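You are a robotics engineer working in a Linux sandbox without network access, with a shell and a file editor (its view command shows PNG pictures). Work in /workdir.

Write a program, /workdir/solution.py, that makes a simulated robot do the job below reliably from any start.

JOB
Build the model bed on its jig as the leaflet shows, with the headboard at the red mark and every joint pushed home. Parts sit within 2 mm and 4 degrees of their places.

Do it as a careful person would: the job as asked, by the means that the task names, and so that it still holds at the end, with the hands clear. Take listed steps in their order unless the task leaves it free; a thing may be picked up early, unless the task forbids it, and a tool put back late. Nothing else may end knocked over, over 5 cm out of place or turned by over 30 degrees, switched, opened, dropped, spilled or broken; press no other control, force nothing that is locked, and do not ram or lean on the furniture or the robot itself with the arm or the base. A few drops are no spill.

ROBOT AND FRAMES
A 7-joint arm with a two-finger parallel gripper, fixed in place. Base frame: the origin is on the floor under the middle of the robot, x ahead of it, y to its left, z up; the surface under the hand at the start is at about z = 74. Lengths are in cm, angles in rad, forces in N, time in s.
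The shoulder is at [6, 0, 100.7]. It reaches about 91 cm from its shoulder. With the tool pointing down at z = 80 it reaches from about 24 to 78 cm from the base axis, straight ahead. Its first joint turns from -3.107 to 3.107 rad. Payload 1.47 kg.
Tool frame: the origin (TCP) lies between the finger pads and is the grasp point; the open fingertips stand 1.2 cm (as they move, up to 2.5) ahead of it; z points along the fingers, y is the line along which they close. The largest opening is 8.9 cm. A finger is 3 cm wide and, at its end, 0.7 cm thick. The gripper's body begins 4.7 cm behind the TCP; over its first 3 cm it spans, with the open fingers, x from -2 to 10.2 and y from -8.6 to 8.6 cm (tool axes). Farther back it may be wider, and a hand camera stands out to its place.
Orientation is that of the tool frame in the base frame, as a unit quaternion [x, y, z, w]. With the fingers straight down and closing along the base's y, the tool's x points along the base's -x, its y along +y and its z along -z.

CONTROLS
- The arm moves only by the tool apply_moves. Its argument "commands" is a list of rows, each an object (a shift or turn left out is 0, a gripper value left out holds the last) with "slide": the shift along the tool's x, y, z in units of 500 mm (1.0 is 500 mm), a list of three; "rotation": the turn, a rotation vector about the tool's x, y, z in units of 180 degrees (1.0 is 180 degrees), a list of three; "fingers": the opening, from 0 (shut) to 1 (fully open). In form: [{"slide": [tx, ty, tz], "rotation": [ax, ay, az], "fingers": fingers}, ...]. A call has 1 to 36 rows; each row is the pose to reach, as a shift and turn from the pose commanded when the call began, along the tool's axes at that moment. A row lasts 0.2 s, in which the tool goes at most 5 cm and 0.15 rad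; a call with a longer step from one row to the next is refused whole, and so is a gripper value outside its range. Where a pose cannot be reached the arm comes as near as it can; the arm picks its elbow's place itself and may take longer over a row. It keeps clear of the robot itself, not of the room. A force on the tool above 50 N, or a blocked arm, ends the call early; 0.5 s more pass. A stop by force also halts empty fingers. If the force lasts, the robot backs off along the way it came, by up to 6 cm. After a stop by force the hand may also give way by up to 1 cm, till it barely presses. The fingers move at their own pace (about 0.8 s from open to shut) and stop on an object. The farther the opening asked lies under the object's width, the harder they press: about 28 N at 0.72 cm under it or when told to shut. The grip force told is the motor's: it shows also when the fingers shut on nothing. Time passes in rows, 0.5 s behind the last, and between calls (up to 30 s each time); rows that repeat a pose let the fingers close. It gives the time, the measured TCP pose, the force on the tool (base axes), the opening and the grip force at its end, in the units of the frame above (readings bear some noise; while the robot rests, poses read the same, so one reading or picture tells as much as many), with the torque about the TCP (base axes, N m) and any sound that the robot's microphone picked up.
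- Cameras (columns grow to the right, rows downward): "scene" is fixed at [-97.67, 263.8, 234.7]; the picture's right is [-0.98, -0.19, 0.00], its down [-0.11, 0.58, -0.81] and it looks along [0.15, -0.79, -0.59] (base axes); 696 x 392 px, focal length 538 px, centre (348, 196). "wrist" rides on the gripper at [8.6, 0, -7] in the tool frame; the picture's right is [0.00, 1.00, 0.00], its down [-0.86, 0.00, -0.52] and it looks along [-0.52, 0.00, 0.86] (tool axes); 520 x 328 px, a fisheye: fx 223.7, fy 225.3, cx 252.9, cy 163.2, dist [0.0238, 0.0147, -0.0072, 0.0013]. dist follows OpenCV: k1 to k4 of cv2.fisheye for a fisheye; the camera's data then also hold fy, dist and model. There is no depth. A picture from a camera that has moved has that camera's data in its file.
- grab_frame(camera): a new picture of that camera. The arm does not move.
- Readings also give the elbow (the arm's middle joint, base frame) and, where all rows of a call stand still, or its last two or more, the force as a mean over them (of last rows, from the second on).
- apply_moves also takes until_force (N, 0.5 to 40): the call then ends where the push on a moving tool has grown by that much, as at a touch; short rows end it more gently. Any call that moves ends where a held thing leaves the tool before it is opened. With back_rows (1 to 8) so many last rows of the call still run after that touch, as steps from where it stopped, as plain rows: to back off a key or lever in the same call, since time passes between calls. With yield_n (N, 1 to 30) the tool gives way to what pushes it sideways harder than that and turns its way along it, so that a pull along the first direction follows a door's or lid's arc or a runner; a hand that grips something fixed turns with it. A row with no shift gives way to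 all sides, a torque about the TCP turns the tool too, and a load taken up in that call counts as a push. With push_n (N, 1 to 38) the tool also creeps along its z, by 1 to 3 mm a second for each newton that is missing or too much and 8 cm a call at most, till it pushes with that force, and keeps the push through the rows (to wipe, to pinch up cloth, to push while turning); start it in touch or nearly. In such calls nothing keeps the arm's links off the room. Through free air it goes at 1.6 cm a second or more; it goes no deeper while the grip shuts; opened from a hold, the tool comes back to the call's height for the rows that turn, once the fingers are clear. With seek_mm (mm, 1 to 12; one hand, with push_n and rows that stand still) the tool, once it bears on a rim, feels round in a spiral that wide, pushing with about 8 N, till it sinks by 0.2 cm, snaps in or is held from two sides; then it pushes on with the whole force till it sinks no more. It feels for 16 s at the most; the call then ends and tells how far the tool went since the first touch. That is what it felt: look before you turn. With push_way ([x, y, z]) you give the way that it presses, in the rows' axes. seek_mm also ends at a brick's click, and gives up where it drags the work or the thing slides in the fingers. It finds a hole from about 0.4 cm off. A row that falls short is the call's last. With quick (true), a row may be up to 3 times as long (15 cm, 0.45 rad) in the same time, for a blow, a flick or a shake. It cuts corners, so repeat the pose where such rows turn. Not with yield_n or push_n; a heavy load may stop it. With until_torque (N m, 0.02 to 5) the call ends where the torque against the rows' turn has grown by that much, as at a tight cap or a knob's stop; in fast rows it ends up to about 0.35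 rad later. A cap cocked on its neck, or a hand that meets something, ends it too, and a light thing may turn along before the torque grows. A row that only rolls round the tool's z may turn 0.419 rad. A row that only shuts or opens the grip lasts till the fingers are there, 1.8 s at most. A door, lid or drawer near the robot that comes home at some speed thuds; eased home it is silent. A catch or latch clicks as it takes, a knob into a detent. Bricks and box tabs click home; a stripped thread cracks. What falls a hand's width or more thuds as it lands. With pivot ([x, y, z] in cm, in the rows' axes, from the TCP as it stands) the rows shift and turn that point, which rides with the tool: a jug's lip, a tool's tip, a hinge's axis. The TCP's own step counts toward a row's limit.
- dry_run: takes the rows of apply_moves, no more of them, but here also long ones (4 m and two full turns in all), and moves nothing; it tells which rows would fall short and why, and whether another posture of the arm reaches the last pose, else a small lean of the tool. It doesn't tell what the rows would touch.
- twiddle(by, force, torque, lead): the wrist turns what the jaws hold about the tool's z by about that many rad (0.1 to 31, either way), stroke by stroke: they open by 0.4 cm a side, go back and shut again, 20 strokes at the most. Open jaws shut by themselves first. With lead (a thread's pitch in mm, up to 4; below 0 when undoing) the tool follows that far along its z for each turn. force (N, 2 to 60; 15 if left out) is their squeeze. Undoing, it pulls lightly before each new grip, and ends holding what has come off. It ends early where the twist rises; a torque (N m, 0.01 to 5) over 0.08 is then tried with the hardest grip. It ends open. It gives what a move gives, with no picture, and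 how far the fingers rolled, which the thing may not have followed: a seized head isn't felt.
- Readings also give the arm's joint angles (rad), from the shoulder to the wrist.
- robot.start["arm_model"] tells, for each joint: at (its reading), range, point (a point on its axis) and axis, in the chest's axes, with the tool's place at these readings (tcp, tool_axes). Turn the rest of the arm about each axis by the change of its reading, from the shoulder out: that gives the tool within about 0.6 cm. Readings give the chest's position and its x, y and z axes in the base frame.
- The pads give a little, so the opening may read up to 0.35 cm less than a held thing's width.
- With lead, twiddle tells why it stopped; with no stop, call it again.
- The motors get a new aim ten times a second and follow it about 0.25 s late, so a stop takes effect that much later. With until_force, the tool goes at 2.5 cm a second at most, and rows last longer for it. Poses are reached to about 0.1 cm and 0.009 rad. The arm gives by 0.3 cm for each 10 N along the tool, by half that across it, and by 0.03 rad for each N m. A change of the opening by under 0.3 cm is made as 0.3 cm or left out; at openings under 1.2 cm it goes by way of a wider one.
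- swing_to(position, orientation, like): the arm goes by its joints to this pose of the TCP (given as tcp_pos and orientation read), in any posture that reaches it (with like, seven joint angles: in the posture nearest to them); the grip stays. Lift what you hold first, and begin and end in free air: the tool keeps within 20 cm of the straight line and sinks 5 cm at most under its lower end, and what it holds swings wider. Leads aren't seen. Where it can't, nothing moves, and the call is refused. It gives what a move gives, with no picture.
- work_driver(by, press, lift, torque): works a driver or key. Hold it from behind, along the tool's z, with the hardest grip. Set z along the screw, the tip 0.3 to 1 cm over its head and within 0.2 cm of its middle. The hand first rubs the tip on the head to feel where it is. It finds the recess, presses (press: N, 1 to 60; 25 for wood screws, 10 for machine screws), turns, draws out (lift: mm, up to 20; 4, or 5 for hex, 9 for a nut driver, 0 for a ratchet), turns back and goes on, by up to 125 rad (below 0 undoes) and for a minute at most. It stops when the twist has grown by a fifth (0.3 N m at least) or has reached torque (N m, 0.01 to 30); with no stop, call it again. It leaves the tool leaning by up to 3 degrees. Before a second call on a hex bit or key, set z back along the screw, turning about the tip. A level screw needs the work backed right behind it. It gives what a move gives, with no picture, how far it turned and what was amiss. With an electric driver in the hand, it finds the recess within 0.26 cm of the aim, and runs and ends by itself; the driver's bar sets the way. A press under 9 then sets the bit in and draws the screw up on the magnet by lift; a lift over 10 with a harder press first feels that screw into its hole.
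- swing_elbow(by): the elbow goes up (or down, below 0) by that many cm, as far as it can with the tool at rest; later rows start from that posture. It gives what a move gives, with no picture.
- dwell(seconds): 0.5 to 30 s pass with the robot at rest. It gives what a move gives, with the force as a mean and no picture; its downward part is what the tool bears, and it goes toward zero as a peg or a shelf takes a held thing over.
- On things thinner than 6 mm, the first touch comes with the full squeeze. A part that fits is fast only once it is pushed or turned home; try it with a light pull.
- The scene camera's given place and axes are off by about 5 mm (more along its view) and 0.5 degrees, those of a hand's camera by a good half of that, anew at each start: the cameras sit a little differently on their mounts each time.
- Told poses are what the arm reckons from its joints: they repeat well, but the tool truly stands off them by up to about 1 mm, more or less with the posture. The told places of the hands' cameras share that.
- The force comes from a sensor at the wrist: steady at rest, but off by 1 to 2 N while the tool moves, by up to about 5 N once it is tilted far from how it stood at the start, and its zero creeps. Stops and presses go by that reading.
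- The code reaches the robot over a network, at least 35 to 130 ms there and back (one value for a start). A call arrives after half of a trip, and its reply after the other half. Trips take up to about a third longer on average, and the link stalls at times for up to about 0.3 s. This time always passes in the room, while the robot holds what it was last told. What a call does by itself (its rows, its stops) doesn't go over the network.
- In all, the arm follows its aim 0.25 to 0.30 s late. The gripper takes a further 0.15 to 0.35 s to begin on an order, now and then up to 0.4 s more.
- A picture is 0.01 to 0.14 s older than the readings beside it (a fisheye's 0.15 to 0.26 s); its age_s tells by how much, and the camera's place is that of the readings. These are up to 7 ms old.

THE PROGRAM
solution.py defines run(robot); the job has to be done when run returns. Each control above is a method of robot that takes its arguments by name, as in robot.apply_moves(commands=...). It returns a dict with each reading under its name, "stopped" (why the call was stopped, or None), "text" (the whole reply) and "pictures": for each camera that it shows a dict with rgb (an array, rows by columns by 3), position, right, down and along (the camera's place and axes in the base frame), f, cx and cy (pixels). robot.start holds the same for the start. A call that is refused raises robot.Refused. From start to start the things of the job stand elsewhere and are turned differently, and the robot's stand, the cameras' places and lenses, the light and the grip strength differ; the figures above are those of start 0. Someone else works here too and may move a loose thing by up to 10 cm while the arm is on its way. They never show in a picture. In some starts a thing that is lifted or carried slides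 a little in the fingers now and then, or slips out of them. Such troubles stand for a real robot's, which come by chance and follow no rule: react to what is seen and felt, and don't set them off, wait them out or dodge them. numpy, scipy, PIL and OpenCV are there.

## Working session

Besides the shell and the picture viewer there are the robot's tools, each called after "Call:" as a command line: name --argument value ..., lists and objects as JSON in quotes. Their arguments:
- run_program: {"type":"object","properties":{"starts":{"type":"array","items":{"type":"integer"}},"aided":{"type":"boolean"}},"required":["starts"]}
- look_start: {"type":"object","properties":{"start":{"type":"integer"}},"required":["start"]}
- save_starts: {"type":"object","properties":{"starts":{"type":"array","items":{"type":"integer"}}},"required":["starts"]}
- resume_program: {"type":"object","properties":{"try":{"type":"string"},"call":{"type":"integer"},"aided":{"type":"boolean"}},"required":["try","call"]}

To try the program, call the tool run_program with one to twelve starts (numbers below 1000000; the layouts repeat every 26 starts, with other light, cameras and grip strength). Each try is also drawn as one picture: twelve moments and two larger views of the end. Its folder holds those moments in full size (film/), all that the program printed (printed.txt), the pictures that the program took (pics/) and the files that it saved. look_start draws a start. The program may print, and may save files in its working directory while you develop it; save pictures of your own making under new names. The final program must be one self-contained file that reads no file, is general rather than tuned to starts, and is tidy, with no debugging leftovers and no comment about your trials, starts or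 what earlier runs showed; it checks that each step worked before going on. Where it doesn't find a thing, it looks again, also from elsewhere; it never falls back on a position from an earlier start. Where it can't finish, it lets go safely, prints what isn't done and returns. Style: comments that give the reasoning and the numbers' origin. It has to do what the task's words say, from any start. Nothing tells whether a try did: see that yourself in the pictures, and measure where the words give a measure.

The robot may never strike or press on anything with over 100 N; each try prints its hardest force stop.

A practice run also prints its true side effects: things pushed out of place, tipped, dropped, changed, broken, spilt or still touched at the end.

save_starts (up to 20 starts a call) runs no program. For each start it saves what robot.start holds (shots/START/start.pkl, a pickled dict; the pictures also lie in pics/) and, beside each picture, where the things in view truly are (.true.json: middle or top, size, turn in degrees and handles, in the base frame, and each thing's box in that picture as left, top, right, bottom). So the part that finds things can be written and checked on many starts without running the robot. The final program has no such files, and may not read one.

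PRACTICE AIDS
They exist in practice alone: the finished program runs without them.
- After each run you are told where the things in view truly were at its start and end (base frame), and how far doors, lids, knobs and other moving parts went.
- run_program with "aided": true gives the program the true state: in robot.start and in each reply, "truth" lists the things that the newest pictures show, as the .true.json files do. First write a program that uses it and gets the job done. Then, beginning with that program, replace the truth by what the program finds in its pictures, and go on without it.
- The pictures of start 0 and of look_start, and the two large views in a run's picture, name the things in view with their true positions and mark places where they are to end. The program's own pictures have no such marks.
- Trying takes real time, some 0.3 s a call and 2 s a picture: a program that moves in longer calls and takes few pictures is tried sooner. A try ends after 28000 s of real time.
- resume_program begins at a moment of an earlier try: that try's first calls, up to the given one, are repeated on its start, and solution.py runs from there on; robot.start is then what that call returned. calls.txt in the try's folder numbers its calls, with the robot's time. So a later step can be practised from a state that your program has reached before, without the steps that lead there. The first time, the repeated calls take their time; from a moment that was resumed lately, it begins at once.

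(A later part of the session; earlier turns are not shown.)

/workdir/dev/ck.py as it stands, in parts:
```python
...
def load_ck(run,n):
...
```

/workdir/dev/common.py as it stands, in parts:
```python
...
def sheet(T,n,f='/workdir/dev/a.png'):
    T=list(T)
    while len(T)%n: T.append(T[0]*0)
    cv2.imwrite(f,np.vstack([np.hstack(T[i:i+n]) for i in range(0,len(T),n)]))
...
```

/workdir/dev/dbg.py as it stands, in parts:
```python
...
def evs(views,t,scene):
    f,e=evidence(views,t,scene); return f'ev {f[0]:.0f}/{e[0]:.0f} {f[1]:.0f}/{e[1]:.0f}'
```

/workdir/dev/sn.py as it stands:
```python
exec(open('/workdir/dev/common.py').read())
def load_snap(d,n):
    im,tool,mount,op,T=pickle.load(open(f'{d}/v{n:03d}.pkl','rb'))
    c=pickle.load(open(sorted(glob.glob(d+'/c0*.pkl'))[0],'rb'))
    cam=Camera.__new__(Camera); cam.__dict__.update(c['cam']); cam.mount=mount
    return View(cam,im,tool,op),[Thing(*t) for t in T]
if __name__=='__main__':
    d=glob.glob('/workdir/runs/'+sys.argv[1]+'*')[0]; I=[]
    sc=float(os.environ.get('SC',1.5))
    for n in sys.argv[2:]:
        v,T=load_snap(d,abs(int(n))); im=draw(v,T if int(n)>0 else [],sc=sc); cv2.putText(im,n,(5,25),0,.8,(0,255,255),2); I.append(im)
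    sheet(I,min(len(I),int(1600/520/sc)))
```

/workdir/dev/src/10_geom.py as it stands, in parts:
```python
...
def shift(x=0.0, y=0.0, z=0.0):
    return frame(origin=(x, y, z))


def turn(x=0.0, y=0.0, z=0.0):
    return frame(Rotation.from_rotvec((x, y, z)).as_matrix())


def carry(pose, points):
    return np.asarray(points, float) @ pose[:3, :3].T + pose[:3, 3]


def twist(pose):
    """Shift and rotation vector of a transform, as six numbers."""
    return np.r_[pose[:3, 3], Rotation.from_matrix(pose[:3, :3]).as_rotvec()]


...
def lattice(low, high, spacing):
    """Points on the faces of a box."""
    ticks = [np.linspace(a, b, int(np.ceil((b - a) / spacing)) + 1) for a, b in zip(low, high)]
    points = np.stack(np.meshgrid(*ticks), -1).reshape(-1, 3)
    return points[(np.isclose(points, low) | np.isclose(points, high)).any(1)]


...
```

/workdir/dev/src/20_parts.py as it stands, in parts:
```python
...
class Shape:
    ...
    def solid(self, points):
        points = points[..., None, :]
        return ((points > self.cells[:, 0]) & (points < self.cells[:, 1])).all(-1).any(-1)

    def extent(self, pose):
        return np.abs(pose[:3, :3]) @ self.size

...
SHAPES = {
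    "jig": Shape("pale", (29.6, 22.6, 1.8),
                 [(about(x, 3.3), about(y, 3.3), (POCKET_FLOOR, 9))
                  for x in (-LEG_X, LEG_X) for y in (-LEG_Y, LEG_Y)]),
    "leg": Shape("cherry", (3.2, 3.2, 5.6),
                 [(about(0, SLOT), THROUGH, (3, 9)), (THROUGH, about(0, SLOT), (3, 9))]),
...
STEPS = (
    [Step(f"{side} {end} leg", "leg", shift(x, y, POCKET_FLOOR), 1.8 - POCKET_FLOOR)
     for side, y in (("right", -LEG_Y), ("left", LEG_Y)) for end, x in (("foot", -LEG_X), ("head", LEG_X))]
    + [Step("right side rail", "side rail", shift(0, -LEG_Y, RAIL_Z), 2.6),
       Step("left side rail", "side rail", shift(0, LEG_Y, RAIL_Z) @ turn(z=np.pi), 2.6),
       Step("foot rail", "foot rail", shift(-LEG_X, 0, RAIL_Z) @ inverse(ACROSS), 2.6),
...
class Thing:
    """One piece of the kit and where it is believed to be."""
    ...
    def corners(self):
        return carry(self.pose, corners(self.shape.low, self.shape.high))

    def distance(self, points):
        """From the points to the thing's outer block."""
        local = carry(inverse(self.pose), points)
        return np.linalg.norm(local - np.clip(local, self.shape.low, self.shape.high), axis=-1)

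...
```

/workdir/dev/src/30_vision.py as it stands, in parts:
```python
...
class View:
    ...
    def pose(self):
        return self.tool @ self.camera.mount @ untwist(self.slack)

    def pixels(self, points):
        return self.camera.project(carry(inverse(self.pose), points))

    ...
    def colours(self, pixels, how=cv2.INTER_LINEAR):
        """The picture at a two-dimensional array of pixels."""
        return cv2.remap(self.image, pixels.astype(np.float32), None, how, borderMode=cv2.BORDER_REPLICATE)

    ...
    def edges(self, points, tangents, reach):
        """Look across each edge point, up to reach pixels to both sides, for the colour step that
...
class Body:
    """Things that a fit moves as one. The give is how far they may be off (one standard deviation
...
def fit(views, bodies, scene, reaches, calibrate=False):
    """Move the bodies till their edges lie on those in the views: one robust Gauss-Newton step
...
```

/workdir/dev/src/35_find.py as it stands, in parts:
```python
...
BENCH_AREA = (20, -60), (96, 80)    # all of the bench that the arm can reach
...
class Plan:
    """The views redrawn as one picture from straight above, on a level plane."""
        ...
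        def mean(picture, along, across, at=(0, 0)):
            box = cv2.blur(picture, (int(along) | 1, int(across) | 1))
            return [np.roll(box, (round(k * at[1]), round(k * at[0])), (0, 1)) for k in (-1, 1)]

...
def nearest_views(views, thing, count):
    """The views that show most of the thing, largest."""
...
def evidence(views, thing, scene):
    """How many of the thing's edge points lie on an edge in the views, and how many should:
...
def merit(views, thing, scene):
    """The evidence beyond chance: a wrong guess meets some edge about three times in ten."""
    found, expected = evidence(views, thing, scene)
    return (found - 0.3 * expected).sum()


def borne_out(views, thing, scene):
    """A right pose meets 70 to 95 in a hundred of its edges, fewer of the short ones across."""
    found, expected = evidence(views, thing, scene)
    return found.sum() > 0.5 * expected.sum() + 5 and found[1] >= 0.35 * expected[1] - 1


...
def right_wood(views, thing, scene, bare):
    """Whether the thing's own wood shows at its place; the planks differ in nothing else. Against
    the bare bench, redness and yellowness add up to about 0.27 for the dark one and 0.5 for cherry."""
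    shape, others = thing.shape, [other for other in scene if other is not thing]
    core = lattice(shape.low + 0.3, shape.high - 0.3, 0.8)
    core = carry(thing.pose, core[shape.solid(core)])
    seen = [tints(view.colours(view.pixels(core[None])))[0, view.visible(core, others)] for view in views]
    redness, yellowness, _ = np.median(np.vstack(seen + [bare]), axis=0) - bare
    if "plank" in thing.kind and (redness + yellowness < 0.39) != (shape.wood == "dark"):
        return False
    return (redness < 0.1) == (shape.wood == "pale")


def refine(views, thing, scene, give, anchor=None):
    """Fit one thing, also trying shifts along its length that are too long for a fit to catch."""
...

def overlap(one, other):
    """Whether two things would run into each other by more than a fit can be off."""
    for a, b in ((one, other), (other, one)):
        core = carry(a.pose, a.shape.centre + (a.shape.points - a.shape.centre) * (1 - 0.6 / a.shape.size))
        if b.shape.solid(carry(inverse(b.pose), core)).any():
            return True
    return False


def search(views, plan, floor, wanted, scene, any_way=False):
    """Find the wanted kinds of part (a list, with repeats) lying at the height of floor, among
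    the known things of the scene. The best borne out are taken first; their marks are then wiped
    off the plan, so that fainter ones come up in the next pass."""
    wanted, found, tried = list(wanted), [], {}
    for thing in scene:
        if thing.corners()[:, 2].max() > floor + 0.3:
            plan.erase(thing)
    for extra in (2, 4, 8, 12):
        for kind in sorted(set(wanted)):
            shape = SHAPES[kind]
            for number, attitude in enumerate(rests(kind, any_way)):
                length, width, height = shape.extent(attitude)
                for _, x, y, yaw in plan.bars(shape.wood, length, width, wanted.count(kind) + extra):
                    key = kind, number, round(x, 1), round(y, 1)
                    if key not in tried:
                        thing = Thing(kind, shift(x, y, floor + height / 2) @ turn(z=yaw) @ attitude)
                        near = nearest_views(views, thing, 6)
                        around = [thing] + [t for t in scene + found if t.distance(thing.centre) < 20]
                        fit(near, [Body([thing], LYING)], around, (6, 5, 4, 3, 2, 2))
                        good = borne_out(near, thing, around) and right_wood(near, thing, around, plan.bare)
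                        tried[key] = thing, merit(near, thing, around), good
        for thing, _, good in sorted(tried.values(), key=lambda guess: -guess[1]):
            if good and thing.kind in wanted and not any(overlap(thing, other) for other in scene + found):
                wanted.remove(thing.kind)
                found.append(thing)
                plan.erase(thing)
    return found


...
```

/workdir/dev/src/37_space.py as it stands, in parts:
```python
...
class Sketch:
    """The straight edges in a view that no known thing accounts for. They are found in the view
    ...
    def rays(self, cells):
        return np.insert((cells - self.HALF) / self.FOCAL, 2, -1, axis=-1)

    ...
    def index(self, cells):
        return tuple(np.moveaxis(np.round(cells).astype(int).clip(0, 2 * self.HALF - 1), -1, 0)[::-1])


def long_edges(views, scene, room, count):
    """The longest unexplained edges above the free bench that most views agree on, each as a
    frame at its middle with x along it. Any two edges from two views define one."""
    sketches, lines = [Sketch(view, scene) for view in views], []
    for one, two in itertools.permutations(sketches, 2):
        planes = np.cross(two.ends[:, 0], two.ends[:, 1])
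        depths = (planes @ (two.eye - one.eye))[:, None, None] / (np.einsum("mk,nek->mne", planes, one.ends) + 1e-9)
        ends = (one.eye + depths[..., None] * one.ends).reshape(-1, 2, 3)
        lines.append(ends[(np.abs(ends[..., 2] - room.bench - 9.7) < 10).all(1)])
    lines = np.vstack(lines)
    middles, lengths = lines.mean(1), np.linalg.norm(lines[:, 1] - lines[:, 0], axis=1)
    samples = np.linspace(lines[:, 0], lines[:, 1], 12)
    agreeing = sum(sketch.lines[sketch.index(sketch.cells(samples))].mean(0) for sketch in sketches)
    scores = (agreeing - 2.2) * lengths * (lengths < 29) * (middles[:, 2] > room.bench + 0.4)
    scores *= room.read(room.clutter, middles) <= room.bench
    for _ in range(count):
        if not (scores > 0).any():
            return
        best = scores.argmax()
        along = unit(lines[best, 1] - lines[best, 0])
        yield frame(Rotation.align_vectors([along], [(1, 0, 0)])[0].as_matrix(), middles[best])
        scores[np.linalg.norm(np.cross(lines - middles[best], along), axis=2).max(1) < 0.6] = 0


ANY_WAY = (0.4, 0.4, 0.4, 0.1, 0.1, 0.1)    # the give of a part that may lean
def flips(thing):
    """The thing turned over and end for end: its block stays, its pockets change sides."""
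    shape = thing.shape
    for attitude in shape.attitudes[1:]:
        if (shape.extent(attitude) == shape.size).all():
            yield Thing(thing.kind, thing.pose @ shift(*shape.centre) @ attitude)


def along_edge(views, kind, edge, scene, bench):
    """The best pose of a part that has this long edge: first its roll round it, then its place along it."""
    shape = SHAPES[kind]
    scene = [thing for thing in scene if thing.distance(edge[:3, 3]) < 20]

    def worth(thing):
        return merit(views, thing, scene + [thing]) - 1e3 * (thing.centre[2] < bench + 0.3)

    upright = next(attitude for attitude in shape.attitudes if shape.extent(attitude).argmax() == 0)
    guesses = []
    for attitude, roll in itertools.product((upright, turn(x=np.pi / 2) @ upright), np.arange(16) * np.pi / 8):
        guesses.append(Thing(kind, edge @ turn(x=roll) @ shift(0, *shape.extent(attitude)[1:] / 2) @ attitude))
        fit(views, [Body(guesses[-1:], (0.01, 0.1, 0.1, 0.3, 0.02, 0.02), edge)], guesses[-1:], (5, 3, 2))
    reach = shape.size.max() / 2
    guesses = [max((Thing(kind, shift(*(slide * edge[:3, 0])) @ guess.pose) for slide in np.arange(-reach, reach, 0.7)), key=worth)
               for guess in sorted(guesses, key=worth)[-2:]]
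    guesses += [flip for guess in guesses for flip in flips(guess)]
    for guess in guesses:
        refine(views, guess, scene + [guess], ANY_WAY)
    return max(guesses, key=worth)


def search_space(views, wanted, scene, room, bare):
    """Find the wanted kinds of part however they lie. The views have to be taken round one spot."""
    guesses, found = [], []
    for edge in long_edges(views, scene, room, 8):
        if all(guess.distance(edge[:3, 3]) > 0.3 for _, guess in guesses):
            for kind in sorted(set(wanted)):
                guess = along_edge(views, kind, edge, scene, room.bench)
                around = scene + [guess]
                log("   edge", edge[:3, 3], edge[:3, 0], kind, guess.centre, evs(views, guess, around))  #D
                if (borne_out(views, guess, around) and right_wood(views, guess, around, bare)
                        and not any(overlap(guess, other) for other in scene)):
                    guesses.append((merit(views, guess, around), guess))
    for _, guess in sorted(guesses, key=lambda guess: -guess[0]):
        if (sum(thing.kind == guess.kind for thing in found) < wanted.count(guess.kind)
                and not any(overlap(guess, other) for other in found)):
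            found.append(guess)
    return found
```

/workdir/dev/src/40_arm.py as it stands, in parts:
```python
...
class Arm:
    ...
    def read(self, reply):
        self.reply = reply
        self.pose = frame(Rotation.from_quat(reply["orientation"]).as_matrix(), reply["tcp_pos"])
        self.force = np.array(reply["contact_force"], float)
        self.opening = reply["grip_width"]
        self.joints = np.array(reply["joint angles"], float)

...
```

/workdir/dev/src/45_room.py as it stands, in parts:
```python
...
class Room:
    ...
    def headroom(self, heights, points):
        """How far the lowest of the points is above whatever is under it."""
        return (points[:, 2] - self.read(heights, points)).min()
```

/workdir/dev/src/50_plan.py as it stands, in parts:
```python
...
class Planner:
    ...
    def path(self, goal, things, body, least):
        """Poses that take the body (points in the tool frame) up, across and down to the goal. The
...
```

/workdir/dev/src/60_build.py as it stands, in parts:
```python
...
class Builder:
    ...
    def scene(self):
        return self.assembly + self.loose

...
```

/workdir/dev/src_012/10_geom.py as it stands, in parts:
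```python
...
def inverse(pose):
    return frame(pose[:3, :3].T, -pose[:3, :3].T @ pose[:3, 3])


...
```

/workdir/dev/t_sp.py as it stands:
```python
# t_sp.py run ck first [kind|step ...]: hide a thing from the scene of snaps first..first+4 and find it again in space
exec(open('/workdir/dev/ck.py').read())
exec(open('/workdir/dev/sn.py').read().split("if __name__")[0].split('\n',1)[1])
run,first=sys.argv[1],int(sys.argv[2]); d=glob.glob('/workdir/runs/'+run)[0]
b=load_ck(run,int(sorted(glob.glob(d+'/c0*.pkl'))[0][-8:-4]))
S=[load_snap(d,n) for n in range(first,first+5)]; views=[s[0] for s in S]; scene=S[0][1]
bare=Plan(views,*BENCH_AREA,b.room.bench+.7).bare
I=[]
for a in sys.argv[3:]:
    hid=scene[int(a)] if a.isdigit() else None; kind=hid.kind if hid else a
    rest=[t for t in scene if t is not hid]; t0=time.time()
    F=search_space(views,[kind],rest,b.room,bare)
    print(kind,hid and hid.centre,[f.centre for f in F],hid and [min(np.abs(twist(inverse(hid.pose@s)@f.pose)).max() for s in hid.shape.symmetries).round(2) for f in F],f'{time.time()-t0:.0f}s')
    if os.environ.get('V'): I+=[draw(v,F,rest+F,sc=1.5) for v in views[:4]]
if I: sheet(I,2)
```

View /workdir/dev/a.png

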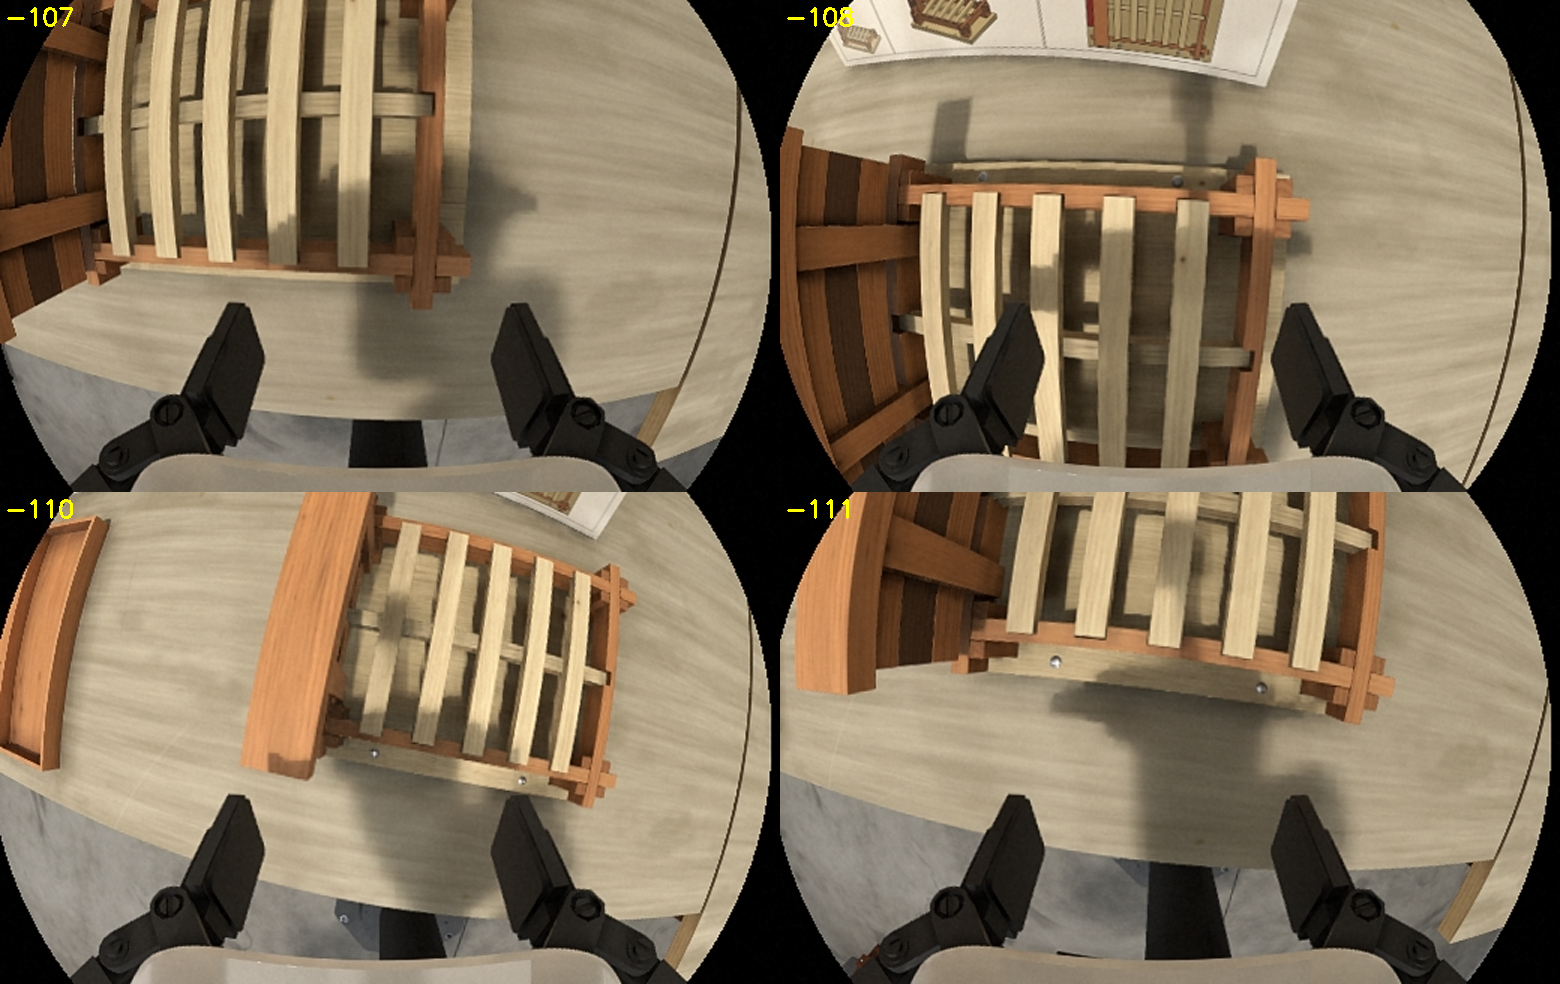

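```bash
cd /workdir && cat > dev/t.py <<'E'
exec(open('/workdir/dev/t_sp.py').read().split("I=[]")[0])
hid=scene[int(sys.argv[3])]; rest=[t for t in scene if t is not hid]; I=[]
for v in views:
    s=Sketch(v,rest); px=v.pixels(s.eye+s.rays(np.indices((660,660)).T)); im=v.colours(px)[...,::-1].astype(np.uint8).copy()
    im[s.lines>0]=(255,0,0); I.append(cv2.resize(im,None,fx=.8,fy=.8,interpolation=cv2.INTER_AREA))
sheet(I,3)
for e in long_edges(views,rest,b.room,14): print(e[:3,3],e[:3,0])
E
python3 dev/t.py 021_start16 107 12
```

```text
[63.533 11.659 81.   ] [-1.    -0.003 -0.001]
[63.848 13.273 80.965] [ 1.     0.001 -0.   ]
[63.297 11.52  81.285] [-0.999  0.02  -0.05 ]
[63.303 11.579 80.649] [-0.995  0.02   0.1  ]
[63.789 11.525 80.399] [ 1.     0.003 -0.002]
[64.057 11.578 80.876] [-0.998  0.018  0.059]
[64.168 12.556 78.148] [ 1.     0.002 -0.   ]
[82.727  5.63  74.542] [ 0.126  0.992 -0.013]
[63.447 12.806 77.575] [ 1.     0.002 -0.004]
[63.77  11.429 80.42 ] [-0.996 -0.028 -0.083]
[63.525 13.244 80.418] [0.998 0.012 0.062]
[63.801 13.418 81.525] [1.    0.004 0.009]
[83.885 -1.28  77.416] [-0.483  0.051 -0.874]
[59.91  22.608 75.582] [ 0.995  0.054 -0.088]
```

View /workdir/dev/a.png

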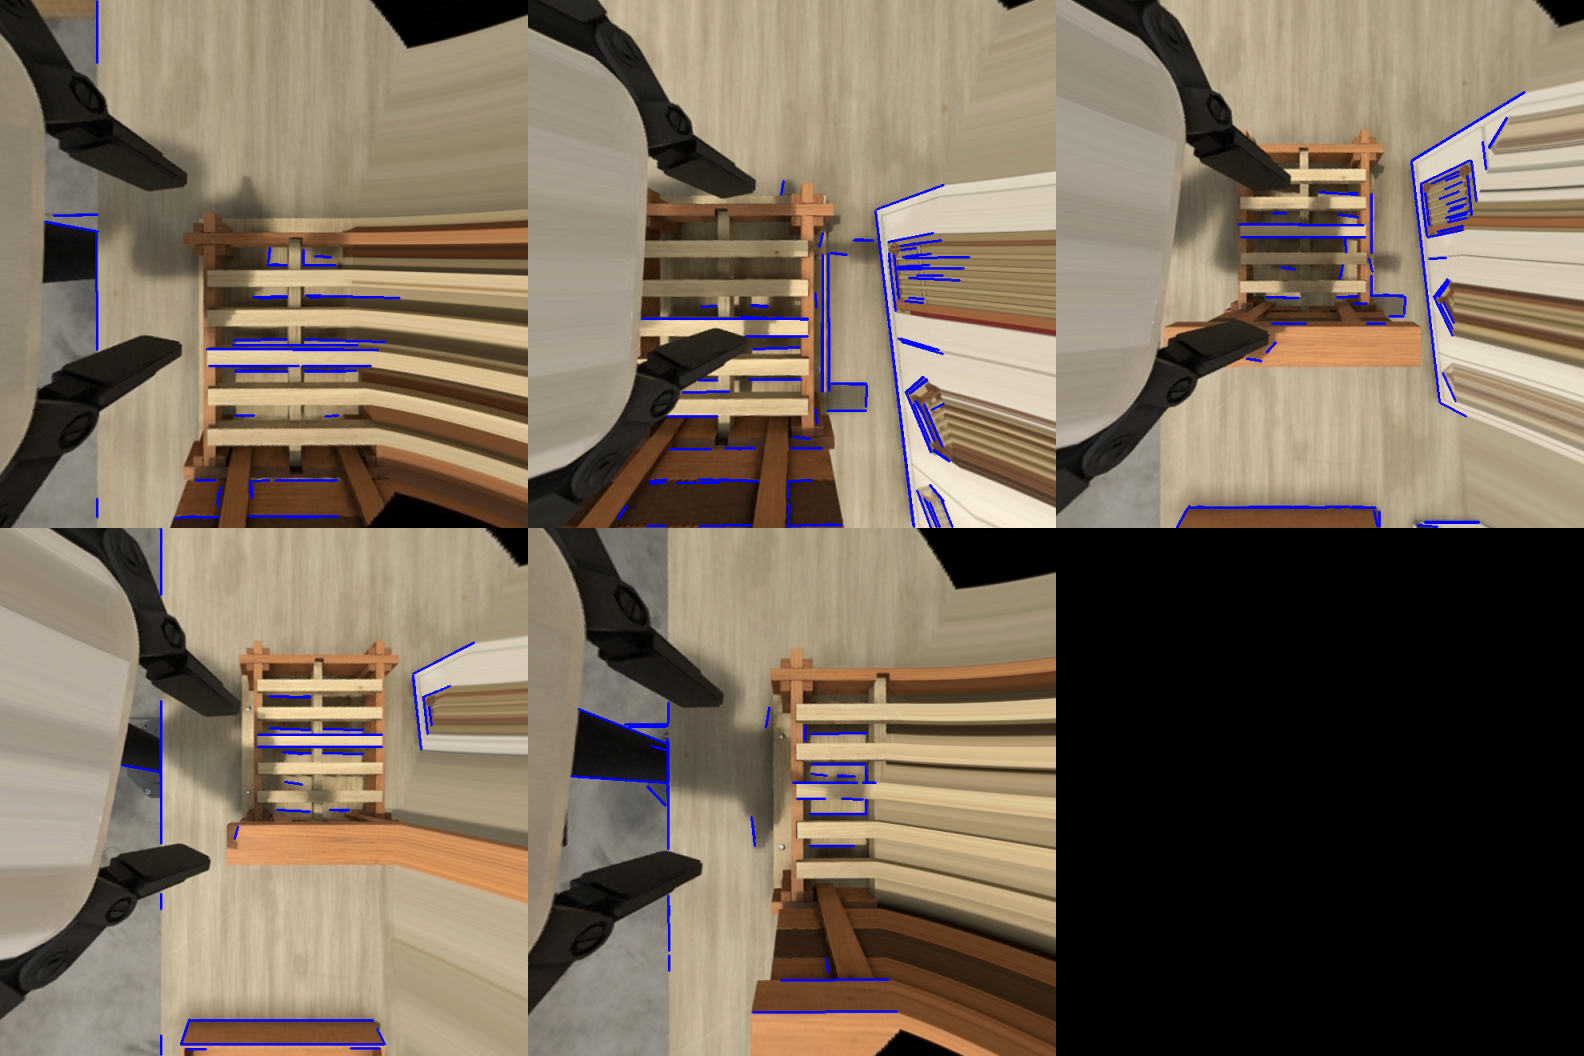

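```bash
cd /workdir && sed -i 's/kind, guess.centre, evs(views, guess, around))/kind, guess.centre, evs(views, guess, around), right_wood(views, guess, around, bare), [t.kind for t in scene if overlap(guess, t)])/' dev/src/37_space.py && python3 dev/t_sp.py 021_start16 107 12 20 7 15 | cut -c1-170
```

```text
   edge [63.533 11.659 81.   ] [-1.    -0.003 -0.001] slat [63.839 12.436 80.547] ev 475/652 38/44 True ['side rail']
   edge [63.848 13.273 80.965] [ 1.     0.001 -0.   ] slat [63.84  12.433 80.546] ev 495/680 38/44 True ['side rail']
   edge [63.297 11.52  81.285] [-0.999  0.02  -0.05 ] slat [63.836 12.434 80.548] ev 472/654 38/44 True ['side rail']
   edge [63.303 11.579 80.649] [-0.995  0.02   0.1  ] slat [63.844 12.434 80.542] ev 494/679 38/44 True ['side rail']
   edge [63.789 11.525 80.399] [ 1.     0.003 -0.002] slat [63.84  12.431 80.549] ev 494/680 38/45 True ['side rail']
   edge [64.057 11.578 80.876] [-0.998  0.018  0.059] slat [63.844 12.457 80.547] ev 498/652 38/45 True ['side rail', 'side rail']
   edge [64.168 12.556 78.148] [ 1.     0.002 -0.   ] slat [64.651 11.576 78.12 ] ev 317/618 16/34 True ['side rail']
   edge [82.727  5.63  74.542] [ 0.126  0.992 -0.013] slat [83.923  7.385 74.421] ev 268/420 10/25 True []
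slat [63.848 12.442 80.477] [array([83.923,  7.385, 74.421])] [np.float64(20.37)] 13s
   edge [82.727  5.63  74.542] [ 0.126  0.992 -0.013] cap [85.412 16.261 75.568] ev 311/522 53/160 False []
   edge [83.885 -1.28  77.416] [-0.483  0.051 -0.874] cap [88.606 -0.194 83.489] ev 135/204 19/42 False []
   edge [59.91  22.608 75.582] [ 0.995  0.054 -0.088] cap [64.45  23.751 76.666] ev 103/182 25/64 False ['jig', 'leg', 'leg', 'side rail', 'head rail', 'post']
   edge [63.122 23.849 83.737] [ 1.    -0.016  0.013] cap [65.992 23.201 85.457] ev 306/629 69/199 True ['post', 'post', 'dark plank', 'cherry plank']
   edge [62.523 24.79  83.083] [1.    0.012 0.003] cap [63.854 24.06  81.285] ev 186/404 33/93 True ['leg', 'leg', 'side rail', 'side rail', 'head rail', 'post', 'post', 
   edge [38.344 12.86  74.459] [-0.034  0.998 -0.056] cap [36.302  9.676 74.567] ev 251/366 12/17 False []
   edge [60.511 17.771 74.409] [-0.985 -0.09   0.145] cap [64.425 17.085 75.696] ev 110/247 21/59 False ['jig', 'side rail']
   edge [59.326 28.576 83.008] [-1.    -0.002  0.012] cap [64.414 29.083 81.256] ev 156/310 13/36 True []
cap [63.867 23.966 89.446] [] [] 18s
   edge [64.569  0.44  80.761] [ 1.    -0.001  0.003] foot rail [63.868  0.944 79.321] ev 595/764 80/108 True ['leg', 'leg', 'side rail', 'side rail', 'beam']
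   edge [59.417  1.736 80.892] [ 1.    -0.007 -0.025] foot rail [63.868  0.945 79.324] ev 596/764 79/108 True ['leg', 'leg', 'side rail', 'side rail', 'beam']
   edge [64.454  0.477 80.867] [0.993 0.037 0.113] foot rail [63.867  0.944 79.322] ev 594/764 80/109 True ['leg', 'leg', 'side rail', 'side rail', 'beam']
   edge [82.727  5.63  74.542] [ 0.126  0.992 -0.013] foot rail [84.979 15.656 75.346] ev 310/497 48/134 False []
   edge [60.853  1.525 80.541] [0.985 0.097 0.14 ] foot rail [63.811  1.185 79.662] ev 450/746 44/110 True ['leg', 'leg', 'side rail', 'side rail', 'beam']
   edge [65.942 -0.141 78.038] [ 1.     0.002 -0.005] foot rail [63.565 -1.166 77.095] ev 312/539 10/28 True ['leg', 'leg', 'side rail', 'side rail']
   edge [65.62   0.268 80.547] [0.966 0.157 0.205] foot rail [64.253  0.631 78.82 ] ev 411/744 30/95 True ['jig', 'leg', 'leg', 'side rail', 'side rail']
   edge [60.809  1.325 80.225] [1.    0.019 0.017] foot rail [63.868  0.943 79.32 ] ev 596/764 80/108 True ['leg', 'leg', 'side rail', 'side rail', 'beam']
foot rail [63.838  0.938 79.309] [] [] 29s
   edge [82.727  5.63  74.542] [ 0.126  0.992 -0.013] post [83.223  5.003 75.587] ev 209/375 27/61 False []
   edge [83.885 -1.28  77.416] [-0.483  0.051 -0.874] post [85.149 -2.704 79.227] ev 170/377 11/49 False []
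   edge [59.91  22.608 75.582] [ 0.995  0.054 -0.088] post [59.938 20.891 75.696] ev 118/204 16/48 False ['jig']
   edge [62.299 24.343 83.438] [ 1.    -0.006  0.017] post [62.307 22.772 82.969] ev 253/561 64/168 True ['post', 'cherry plank']
   edge [38.344 12.86  74.459] [-0.034  0.998 -0.056] post [37.497 10.196 75.394] ev 222/476 16/62 False []
   edge [60.511 17.771 74.409] [-0.985 -0.09   0.145] post [60.146 16.029 76.224] ev 86/221 12/33 False ['jig']
   edge [82.44   7.42  77.307] [-0.147 -0.988  0.05 ] post [82.718 10.118 75.665] ev 228/496 25/102 False []
   edge [69.193 22.461 75.891] [ 0.998  0.008 -0.06 ] post [66.824 21.155 75.05 ] ev 110/146 18/36 False ['jig']
post [69.36  23.947 83.739] [] [] 14s
```

```bash
cd /workdir && python3 - <<'E'
import re
def sub(p,a,b,n=1):
    s=open(p).read(); assert s.count(a)>=1,(p,a); open(p,'w').write(s.replace(a,b) if n==0 else s.replace(a,b,n))
p='dev/src/20_parts.py'
sub(p,'''    def extent(self, pose):''','''    @functools.cached_property
    def core(self):
        """Points all through the wood, none nearer than 0.25 cm to its surface."""
        ticks = [np.linspace(a + 0.26, b - 0.26, int((b - a) / 0.4)) for a, b in zip(self.low, self.high)]
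        points = np.stack(np.meshgrid(*ticks), -1).reshape(-1, 3)
        return points[self.solid(points[:, None] + corners((-0.25,) * 3, (0.25,) * 3)).all(1)]

    def extent(self, pose):''')
p='dev/src/35_find.py'
s=open(p).read()
a=s.index('def overlap(one, other):'); b=s.index('def search(views')
s=s[:a]+'''def overlap(part, other):
    """Whether a part would run into another thing by more than a fit can be off."""
    return other.shape.solid(carry(inverse(other.pose) @ part.pose, part.shape.core)).any()


'''+s[b:]
s=s.replace('''    the bare bench, redness and yellowness add up to about 0.27 for the dark one and 0.5 for cherry."""''','''    the bare bench, redness and yellowness add up to about 0.27 for the dark one, 0.5 for cherry
    and -0.12 for paper."""''')
s=s.replace('''    core = lattice(shape.low + 0.3, shape.high - 0.3, 0.8)
    core = carry(thing.pose, core[shape.solid(core)])
''','''    core = carry(thing.pose, shape.core[::5])
''')
s=s.replace('''    return (redness < 0.1) == (shape.wood == "pale")''','''    return (redness < 0.1) == (shape.wood == "pale") and redness + yellowness > -0.06''')
open(p,'w').write(s)
p='dev/src/37_space.py'
s=open(p).read()
a=s.index('def along_edge(')
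s=s[:a]+'''def along_edge(views, kind, edge, scene):
    """The best pose of a part that has this long edge: first its roll round it, then its place along it."""
    shape = SHAPES[kind]

    def worth(thing):
        return merit(views, thing, scene + [thing])

    upright = next(attitude for attitude in shape.attitudes if shape.extent(attitude).argmax() == 0)
    guesses = []
    for attitude, roll in itertools.product((upright, turn(x=np.pi / 2) @ upright), np.arange(16) * np.pi / 8):
        guesses.append(Thing(kind, edge @ turn(x=roll) @ shift(0, *shape.extent(attitude)[1:] / 2) @ attitude))
        fit(views, [Body(guesses[-1:], (0.01, 0.1, 0.1, 0.3, 0.02, 0.02), edge)], guesses[-1:], (5, 3, 2))
    slides = [shift(*(by * edge[:3, 0])) for by in np.arange(-shape.size.max() / 2, shape.size.max() / 2, 0.7)]
    guesses = [max((Thing(kind, slide @ guess.pose) for slide in slides), key=worth)
               for guess in sorted(guesses, key=worth)[-2:]]
    guesses += [flip for guess in guesses for flip in flips(guess)]
    for guess in guesses:
        refine(views, guess, scene + [guess], ANY_WAY)
    return max(guesses, key=worth)


def search_space(views, wanted, scene, room, bare):
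    """Find the wanted kinds of part however they lie, as long as they rest on something."""
    guesses, found = [], []
    heights = cv2.dilate(room.heights(scene), np.ones((5, 5)))
    for edge in long_edges(views, scene, room, 6 + 2 * len(wanted)):
        if any(guess.distance(edge[:3, 3]) < 0.5 for _, guess in guesses):
            continue
        around = [thing for thing in scene if thing.distance(edge[:3, 3]) < 25]
        for kind in sorted(set(wanted)):
            near = nearest_views(views, Thing(kind, edge), 6)
            guess = along_edge(near, kind, edge, around)
            points = carry(guess.pose, guess.shape.points)
            met, expected = (count.sum() for count in evidence(near, guess, around + [guess]))
            log("   edge", edge[:3, 3], kind, guess.centre, f"{met / (expected + 1):.2f}", evs(near, guess, around + [guess]), right_wood(near, guess, around, bare), [t.kind for t in around if overlap(guess, t)], f"{room.headroom(heights, points):.2f}")  #D
            # With all six freedoms, a wrong guess can meet up to six in ten of its edges.
            if (met > 0.62 * expected and borne_out(near, guess, around + [guess])
                    and points[:, 2].min() > room.bench - 0.4 and room.headroom(heights, points) < 0.4
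                    and right_wood(near, guess, around, bare) and not any(overlap(guess, other) for other in around)):
                guesses.append((met - 0.3 * expected, guess))
    for _, guess in sorted(guesses, key=lambda guess: -guess[0]):
        if (sum(thing.kind == guess.kind for thing in found) < wanted.count(guess.kind)
                and not any(overlap(guess, other) for other in found)):
            found.append(guess)
    return found


'''
s=s.replace('''    for one, two in itertools.permutations(sketches, 2):
''','''    for one, two in itertools.permutations(sketches, 2):
        if np.linalg.norm(one.eye - two.eye) > 30:
            continue
''')
s=s.replace("scores *= room.read(room.clutter, middles) <= room.bench","scores *= room.read(cv2.dilate(room.clutter, np.ones((21, 21))), middles) <= room.bench")
open(p,'w').write(s)
E
cat > dev/t_fa.py <<'E'
# replay every recorded 'find again' (first ring of views): spatial against flat search
exec(open('/workdir/dev/ck.py').read())
exec(open('/workdir/dev/sn.py').read().split("if __name__")[0].split('\n',1)[1])
import re
log=(lambda *a:None) if not os.environ.get('V') else print
for d in sorted(glob.glob('/workdir/runs/'+sys.argv[1])):
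    L=open(d+'/log.txt').read().split('\n'); run=os.path.basename(d); done=0
    b=load_ck(run,int(sorted(glob.glob(d+'/c0*.pkl'))[0][-8:-4]))
    for i,l in enumerate(L):
        if not l.startswith(' find again') or done>=int(sys.argv[2]): continue
        N=[int(m.group(1)) for m in (re.match(r'   \[v(\d+)',x) for x in L[:i]) if m][-5:]
        S=[load_snap(d,n) for n in N]; views=[s[0] for s in S]; scene=S[0][1]
        miss=list((collections.Counter(s.kind for s in STEPS)-collections.Counter(t.kind for t in scene)).elements())
        if not miss or len(miss)>2: continue
        done+=1
        plan=Plan(views,*BENCH_AREA,b.room.bench+.7); t0=time.time()
        F=search_space(views,miss,scene,b.room,plan.bare); t1=time.time()-t0
        G=search(views,plan,b.room.bench,miss,scene,any_way=True)
        o=[]
        for f in F:
            m,e=(c.sum() for c in evidence(views,f,scene+[f]))
            g=[g for g in G if g.kind==f.kind]
            o.append(f'{f.kind} {f.centre} {m/e:.2f} '+(str(min((twist(inverse(g[0].pose@s)@f.pose) for s in f.shape.symmetries),key=lambda x:np.abs(x).max())) if g else 'flat: none'))
        print(run,N[0],miss,o or [g.centre for g in G],f'{t1:.0f}s',flush=True)
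E
(python3 dev/t_sp.py 021_start16 107 12 10 7 9 5 | grep -v "   edge") & python3 dev/t_fa.py '0[12][017]_*' 2; wait
```

```text
017_start1 10 ['leg'] [array([47.54 , 35.834, 76.875])] 9s
017_start4 53 ['slat'] ['slat [53.036 64.634 74.564] 0.83 [ 0.002  0.006  0.006  0.051 -0.001 -0.   ]'] 4s
017_start5 53 ['slat'] ['slat [ 75.939 -31.063  74.395] 0.79 [ 0.002 -0.004  0.021 -0.027 -0.001 -0.   ]'] 6s
017_start5 94 ['cherry plank'] ['cherry plank [69.867 39.599 75.094] 0.82 [ 0.002 -0.003  0.021 -0.005 -0.001  0.   ]'] 5s
020_start12 6 ['leg'] ['leg [47.222 42.117 76.735] 0.76 [-0.015  0.013  0.031  0.003  0.005 -0.001]'] 11s
020_start13 53 ['slat'] ['slat [55.317 55.534 74.419] 0.78 [ 0.001 -0.002 -0.092 -0.06  -0.003 -0.002]'] 6s
020_start14 59 ['slat'] ['slat [54.778 55.283 74.473] 0.84 [ 0.006  0.001 -0.009 -0.007 -0.002 -0.   ]'] 7s
slat [63.848 12.442 80.477] [array([63.839, 12.436, 80.547])] [np.float64(0.07)] 6s
slat [63.843  4.842 80.498] [array([63.857,  4.846, 80.523])] [np.float64(0.03)] 7s
foot rail [63.838  0.938 79.309] [array([63.868,  0.944, 79.321])] [np.float64(0.03)] 5s
beam [63.847 12.438 79.277] [array([63.907, 12.473, 79.333])] [np.float64(0.06)] 10s
side rail [72.347 12.432 79.267] [array([72.376, 12.469, 79.305])] [np.float64(0.04)] 34s
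020_start6 53 ['slat'] ['slat [54.66  64.785 74.462] 0.81 [ 0.002  0.006 -0.012  0.008 -0.001  0.   ]'] 6s
020_start7 10 ['leg'] [array([40.713, 29.658, 76.657])] 12s
020_start7 59 ['slat'] ['slat [63.673 54.51  74.365] 0.85 [ 0.001  0.009 -0.009  0.082  0.     0.   ]'] 7s
020_start9 39 ['post'] [] 16s
020_start9 45 ['post'] [array([64.498, 35.807, 74.988])] 11s
021_start15 31 ['head rail'] ['head rail [52.339 27.28  75.301] 0.78 [-0.006 -0.001  0.059 -0.002  0.002  0.   ]'] 27s
021_start15 86 ['dark plank'] ['dark plank [53.091 26.091 74.605] 0.74 [-0.03  -0.024  0.009  0.034  0.    -0.   ]'] 4s
021_start16 63 ['slat'] ['slat [58.773 55.05  74.562] 0.78 [ 0.007  0.007 -0.047  0.034 -0.001  0.   ]'] 5s
021_start17 35 ['beam'] ['beam [64.674 -1.077 74.532] 0.87 [0.005 0.016 0.029 0.059 0.    0.001]'] 7s
021_start17 40 ['beam'] ['beam [69.464  0.76  74.516] 0.80 [-0.002 -0.088 -0.056 -0.114  0.001 -0.001]'] 2s
021_start18 28 ['side rail'] ['side rail [39.61  10.593 74.562] 0.77 [-0.01   0.026 -0.009  0.019 -0.    -0.002]'] 6s
021_start19 97 ['cherry plank'] ['cherry plank [72.549 29.925 75.285] 0.73 [ 0.006 -0.    -0.081 -0.006 -0.002  0.   ]'] 3s
```

```bash
cd /workdir && V=1 python3 dev/t_fa.py '017_start1' 1 | cut -c1-170;  V=1 python3 dev/t_fa.py '020_start[79]' 2 | cut -c1-170 | grep -v slat
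```

```text
   edge [58.149 30.367 75.809] leg [57.008 29.413 73.9  ] 0.96 ev 73/74 3/3 False ['jig'] -4.16
   edge [57.473 32.07  75.961] leg [58.743 30.543 74.457] 0.34 ev 84/216 17/79 False ['jig'] -3.27
   edge [32.902 74.344 74.591] leg [34.115 76.823 72.117] 0.30 ev 79/188 5/89 False [] -3.86
   edge [58.74  30.44  75.983] leg [59.28  29.412 73.896] 0.97 ev 69/70 2/3 False ['jig'] -4.15
   edge [54.478 30.344 75.925] leg [55.448 28.774 73.078] 0.79 ev 12/14 3/4 False ['jig'] -5.78
   edge [59.052 30.175 75.627] leg [61.822 29.445 73.908] 0.89 ev 40/41 3/6 False ['jig'] -4.42
   edge [59.5   29.988 75.429] leg [55.834 29.381 73.814] 0.86 ev 44/49 2/4 False ['jig'] -4.38
   edge [52.222 34.23  79.923] leg [53.121 35.226 83.35 ] 0.29 ev 68/217 18/80 False [] 5.70
017_start1 10 ['leg'] [array([47.54 , 35.834, 76.875])] 9s
   edge [62.158 25.337 75.725] leg [63.265 27.613 75.894] 0.45 ev 144/264 12/82 False ['jig'] -2.00
   edge [45.116 56.772 81.585] leg [46.563 58.719 80.686] 0.31 ev 58/155 18/84 True [] 0.33
   edge [61.601 27.024 75.842] leg [64.404 26.037 73.85 ] 0.39 ev 63/142 20/72 False ['jig'] -3.72
   edge [41.398 35.378 80.429] leg [39.051 36.194 79.272] 0.20 ev 93/350 11/161 False [] 1.90
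   edge [41.136 27.916 77.854] leg [41.091 30.073 76.672] 0.33 ev 137/393 87/286 True [] -0.05
   edge [41.127 31.411 74.306] leg [41.186 29.023 74.26 ] 0.29 ev 129/461 67/211 True [] -2.54
   edge [38.168 75.669 74.269] leg [36.572 73.074 75.615] 0.35 ev 76/162 13/94 False [] -0.12
   edge [37.963 56.719 74.335] leg [36.188 55.051 72.374] 0.19 ev 141/567 7/227 False [] -3.26
020_start7 10 ['leg'] [array([40.713, 29.658, 76.657])] 11s
   edge [ 70.159 -44.652  74.611] post [ 70.936 -44.016  73.129] 0.24 ev 213/825 22/155 False [] -2.25
   edge [ 69.327 -44.502  74.947] post [ 65.829 -44.416  73.05 ] 0.32 ev 265/801 28/123 False [] -3.64
   edge [ 69.866 -44.392  75.109] post [ 73.202 -44.332  73.201] 0.32 ev 229/660 42/185 False [] -2.34
020_start9 39 ['post'] [] 16s
   edge [ 41.478 -44.594  74.404] post [ 45.278 -44.719  72.735] 0.48 ev 271/528 17/68 False [] -2.81
   edge [ 63.744 -43.113  75.188] post [ 67.109 -44.641  74.789] 0.45 ev 274/554 17/88 False [] -1.31
   edge [63.644  0.008 83.21 ] post [62.107  1.487 83.615] 0.40 ev 183/401 13/91 False [] 6.28
   edge [60.863  4.862 76.166] post [59.244  5.9   75.359] 0.49 ev 64/120 10/31 False ['jig'] -6.54
020_start9 45 ['post'] [array([64.498, 35.807, 74.988])] 11s
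```

```bash
cd /workdir && python3 - <<'E'
def sub(p,a,b,n=1):
    s=open(p).read(); assert s.count(a)>=1,(p,a); open(p,'w').write(s.replace(a,b) if n==0 else s.replace(a,b,n))
p='dev/src/37_space.py'
sub(p,'def long_edges(views, scene, room, count):','def long_edges(views, scene, room, longest, count):')
sub(p,'''    scores = (agreeing - 2.2) * lengths * (lengths < 29) * (middles[:, 2] > room.bench + 0.4)
''','''    scores = (agreeing - 2.2) * np.sqrt(lengths) * (lengths < longest + 0.5) * (middles[:, 2] > room.bench + 0.4)
    # An edge that runs along the surface of something is that of a shadow.
    for thing in scene:
        scores *= thing.distance(samples[::5]).mean(0) > 0.4
''')
sub(p,'''    upright = next(attitude for attitude in shape.attitudes if shape.extent(attitude).argmax() == 0)
    guesses = []
    for attitude, roll in itertools.product((upright, turn(x=np.pi / 2) @ upright), np.arange(16) * np.pi / 8):''','''    blocks = {tuple(shape.extent(attitude)): attitude for attitude in shape.attitudes
              if shape.extent(attitude)[0] > shape.size.max() / 2}
    guesses = []
    for attitude, roll in itertools.product(blocks.values(), np.arange(16) * np.pi / 8):''')
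sub(p,"long_edges(views, scene, room, 6 + 2 * len(wanted))","long_edges(views, scene, room, max(SHAPES[kind].size.max() for kind in wanted), 12)")
E
V=1 python3 dev/t_fa.py '017_start1' 1 | cut -c1-170 & V=1 python3 dev/t_fa.py '020_start7' 1 | cut -c1-170 | grep -v slat; wait; python3 dev/sn.py 017_start1 10 11 12 13
```

```text
   edge [33.089 32.331 74.474] leg [34.504 30.215 76.988] 0.19 ev 58/274 16/121 False [] 0.06
   edge [53.023 31.401 76.94 ] leg [55.785 32.727 76.099] 0.35 ev 139/343 19/111 False ['jig'] -2.37
   edge [47.721 33.883 77.761] leg [50.707 34.439 77.929] 0.33 ev 139/422 76/223 False [] 0.28
   edge [43.6   48.082 91.97 ] leg [42.2   49.673 92.963] 0.32 ev 31/75 6/41 False [] 13.49
   edge [40.072 60.993 80.935] leg [42.108 61.888 82.614] 0.43 ev 92/178 16/75 True [] 2.48
   edge [38.273 63.475 76.543] leg [40.804 65.492 76.299] 0.34 ev 135/361 23/105 True [] -4.20
   edge [52.981 32.293 77.127] leg [50.94  32.371 75.945] 0.30 ev 59/166 39/160 False ['jig'] -3.24
   edge [33.158 40.626 75.287] leg [31.726 42.172 76.128] 0.23 ev 120/427 17/156 False [] -0.44
   edge [33.262 72.255 76.64 ] leg [35.421 72.976 79.36 ] 0.21 ev 29/107 12/87 False [] 1.88
   edge [38.38  27.228 86.344] leg [36.765 25.459 86.132] 0.38 ev 140/325 16/81 False [] 6.67
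   edge [45.769 34.515 75.912] leg [47.804 35.433 76.824] 0.32 ev 146/456 99/296 True [] -0.55
   edge [47.01  33.918 75.821] leg [49.139 33.416 75.188] 0.31 ev 142/414 46/189 True ['jig'] -3.96
017_start1 10 ['leg'] [array([47.54 , 35.834, 76.875])] 21s
   edge [44.324 58.744 79.29 ] leg [46.005 60.22  79.428] 0.34 ev 69/168 21/92 True [] -1.94
   edge [41.398 35.378 80.429] leg [38.625 35.528 78.475] 0.20 ev 87/348 8/139 False [] 1.10
   edge [41.136 27.916 77.854] leg [39.006 28.782 77.038] 0.30 ev 85/250 29/133 False [] 0.34
   edge [41.127 31.411 74.306] leg [39.116 29.94  74.335] 0.32 ev 174/505 36/160 False [] -2.56
   edge [37.963 56.719 74.335] leg [36.043 58.648 71.183] 0.20 ev 85/353 28/206 False [] -5.67
   edge [38.168 75.669 74.269] leg [36.585 78.827 75.632] 0.39 ev 58/109 8/62 False [] -0.03
   edge [41.908 31.53  78.916] leg [40.502 29.951 75.769] 0.35 ev 144/402 82/245 True [] -0.93
   edge [42.067 28.776 79.086] leg [39.682 30.916 77.568] 0.31 ev 154/471 45/164 False [] 2.10
   edge [40.536 31.602 75.016] leg [40.238 29.326 75.462] 0.31 ev 157/494 73/256 True [] -1.87
   edge [39.243 31.198 74.672] leg [40.691 29.477 74.455] 0.33 ev 179/544 87/265 True [] -2.88
   edge [41.295 31.861 75.077] leg [40.677 30.024 77.107] 0.32 ev 149/463 68/214 True [] 0.14
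   edge [45.101 58.63  79.004] leg [46.696 57.481 77.97 ] 0.31 ev 117/333 25/123 True [] -1.23
020_start7 10 ['leg'] [array([40.713, 29.658, 76.657])] 23s
```

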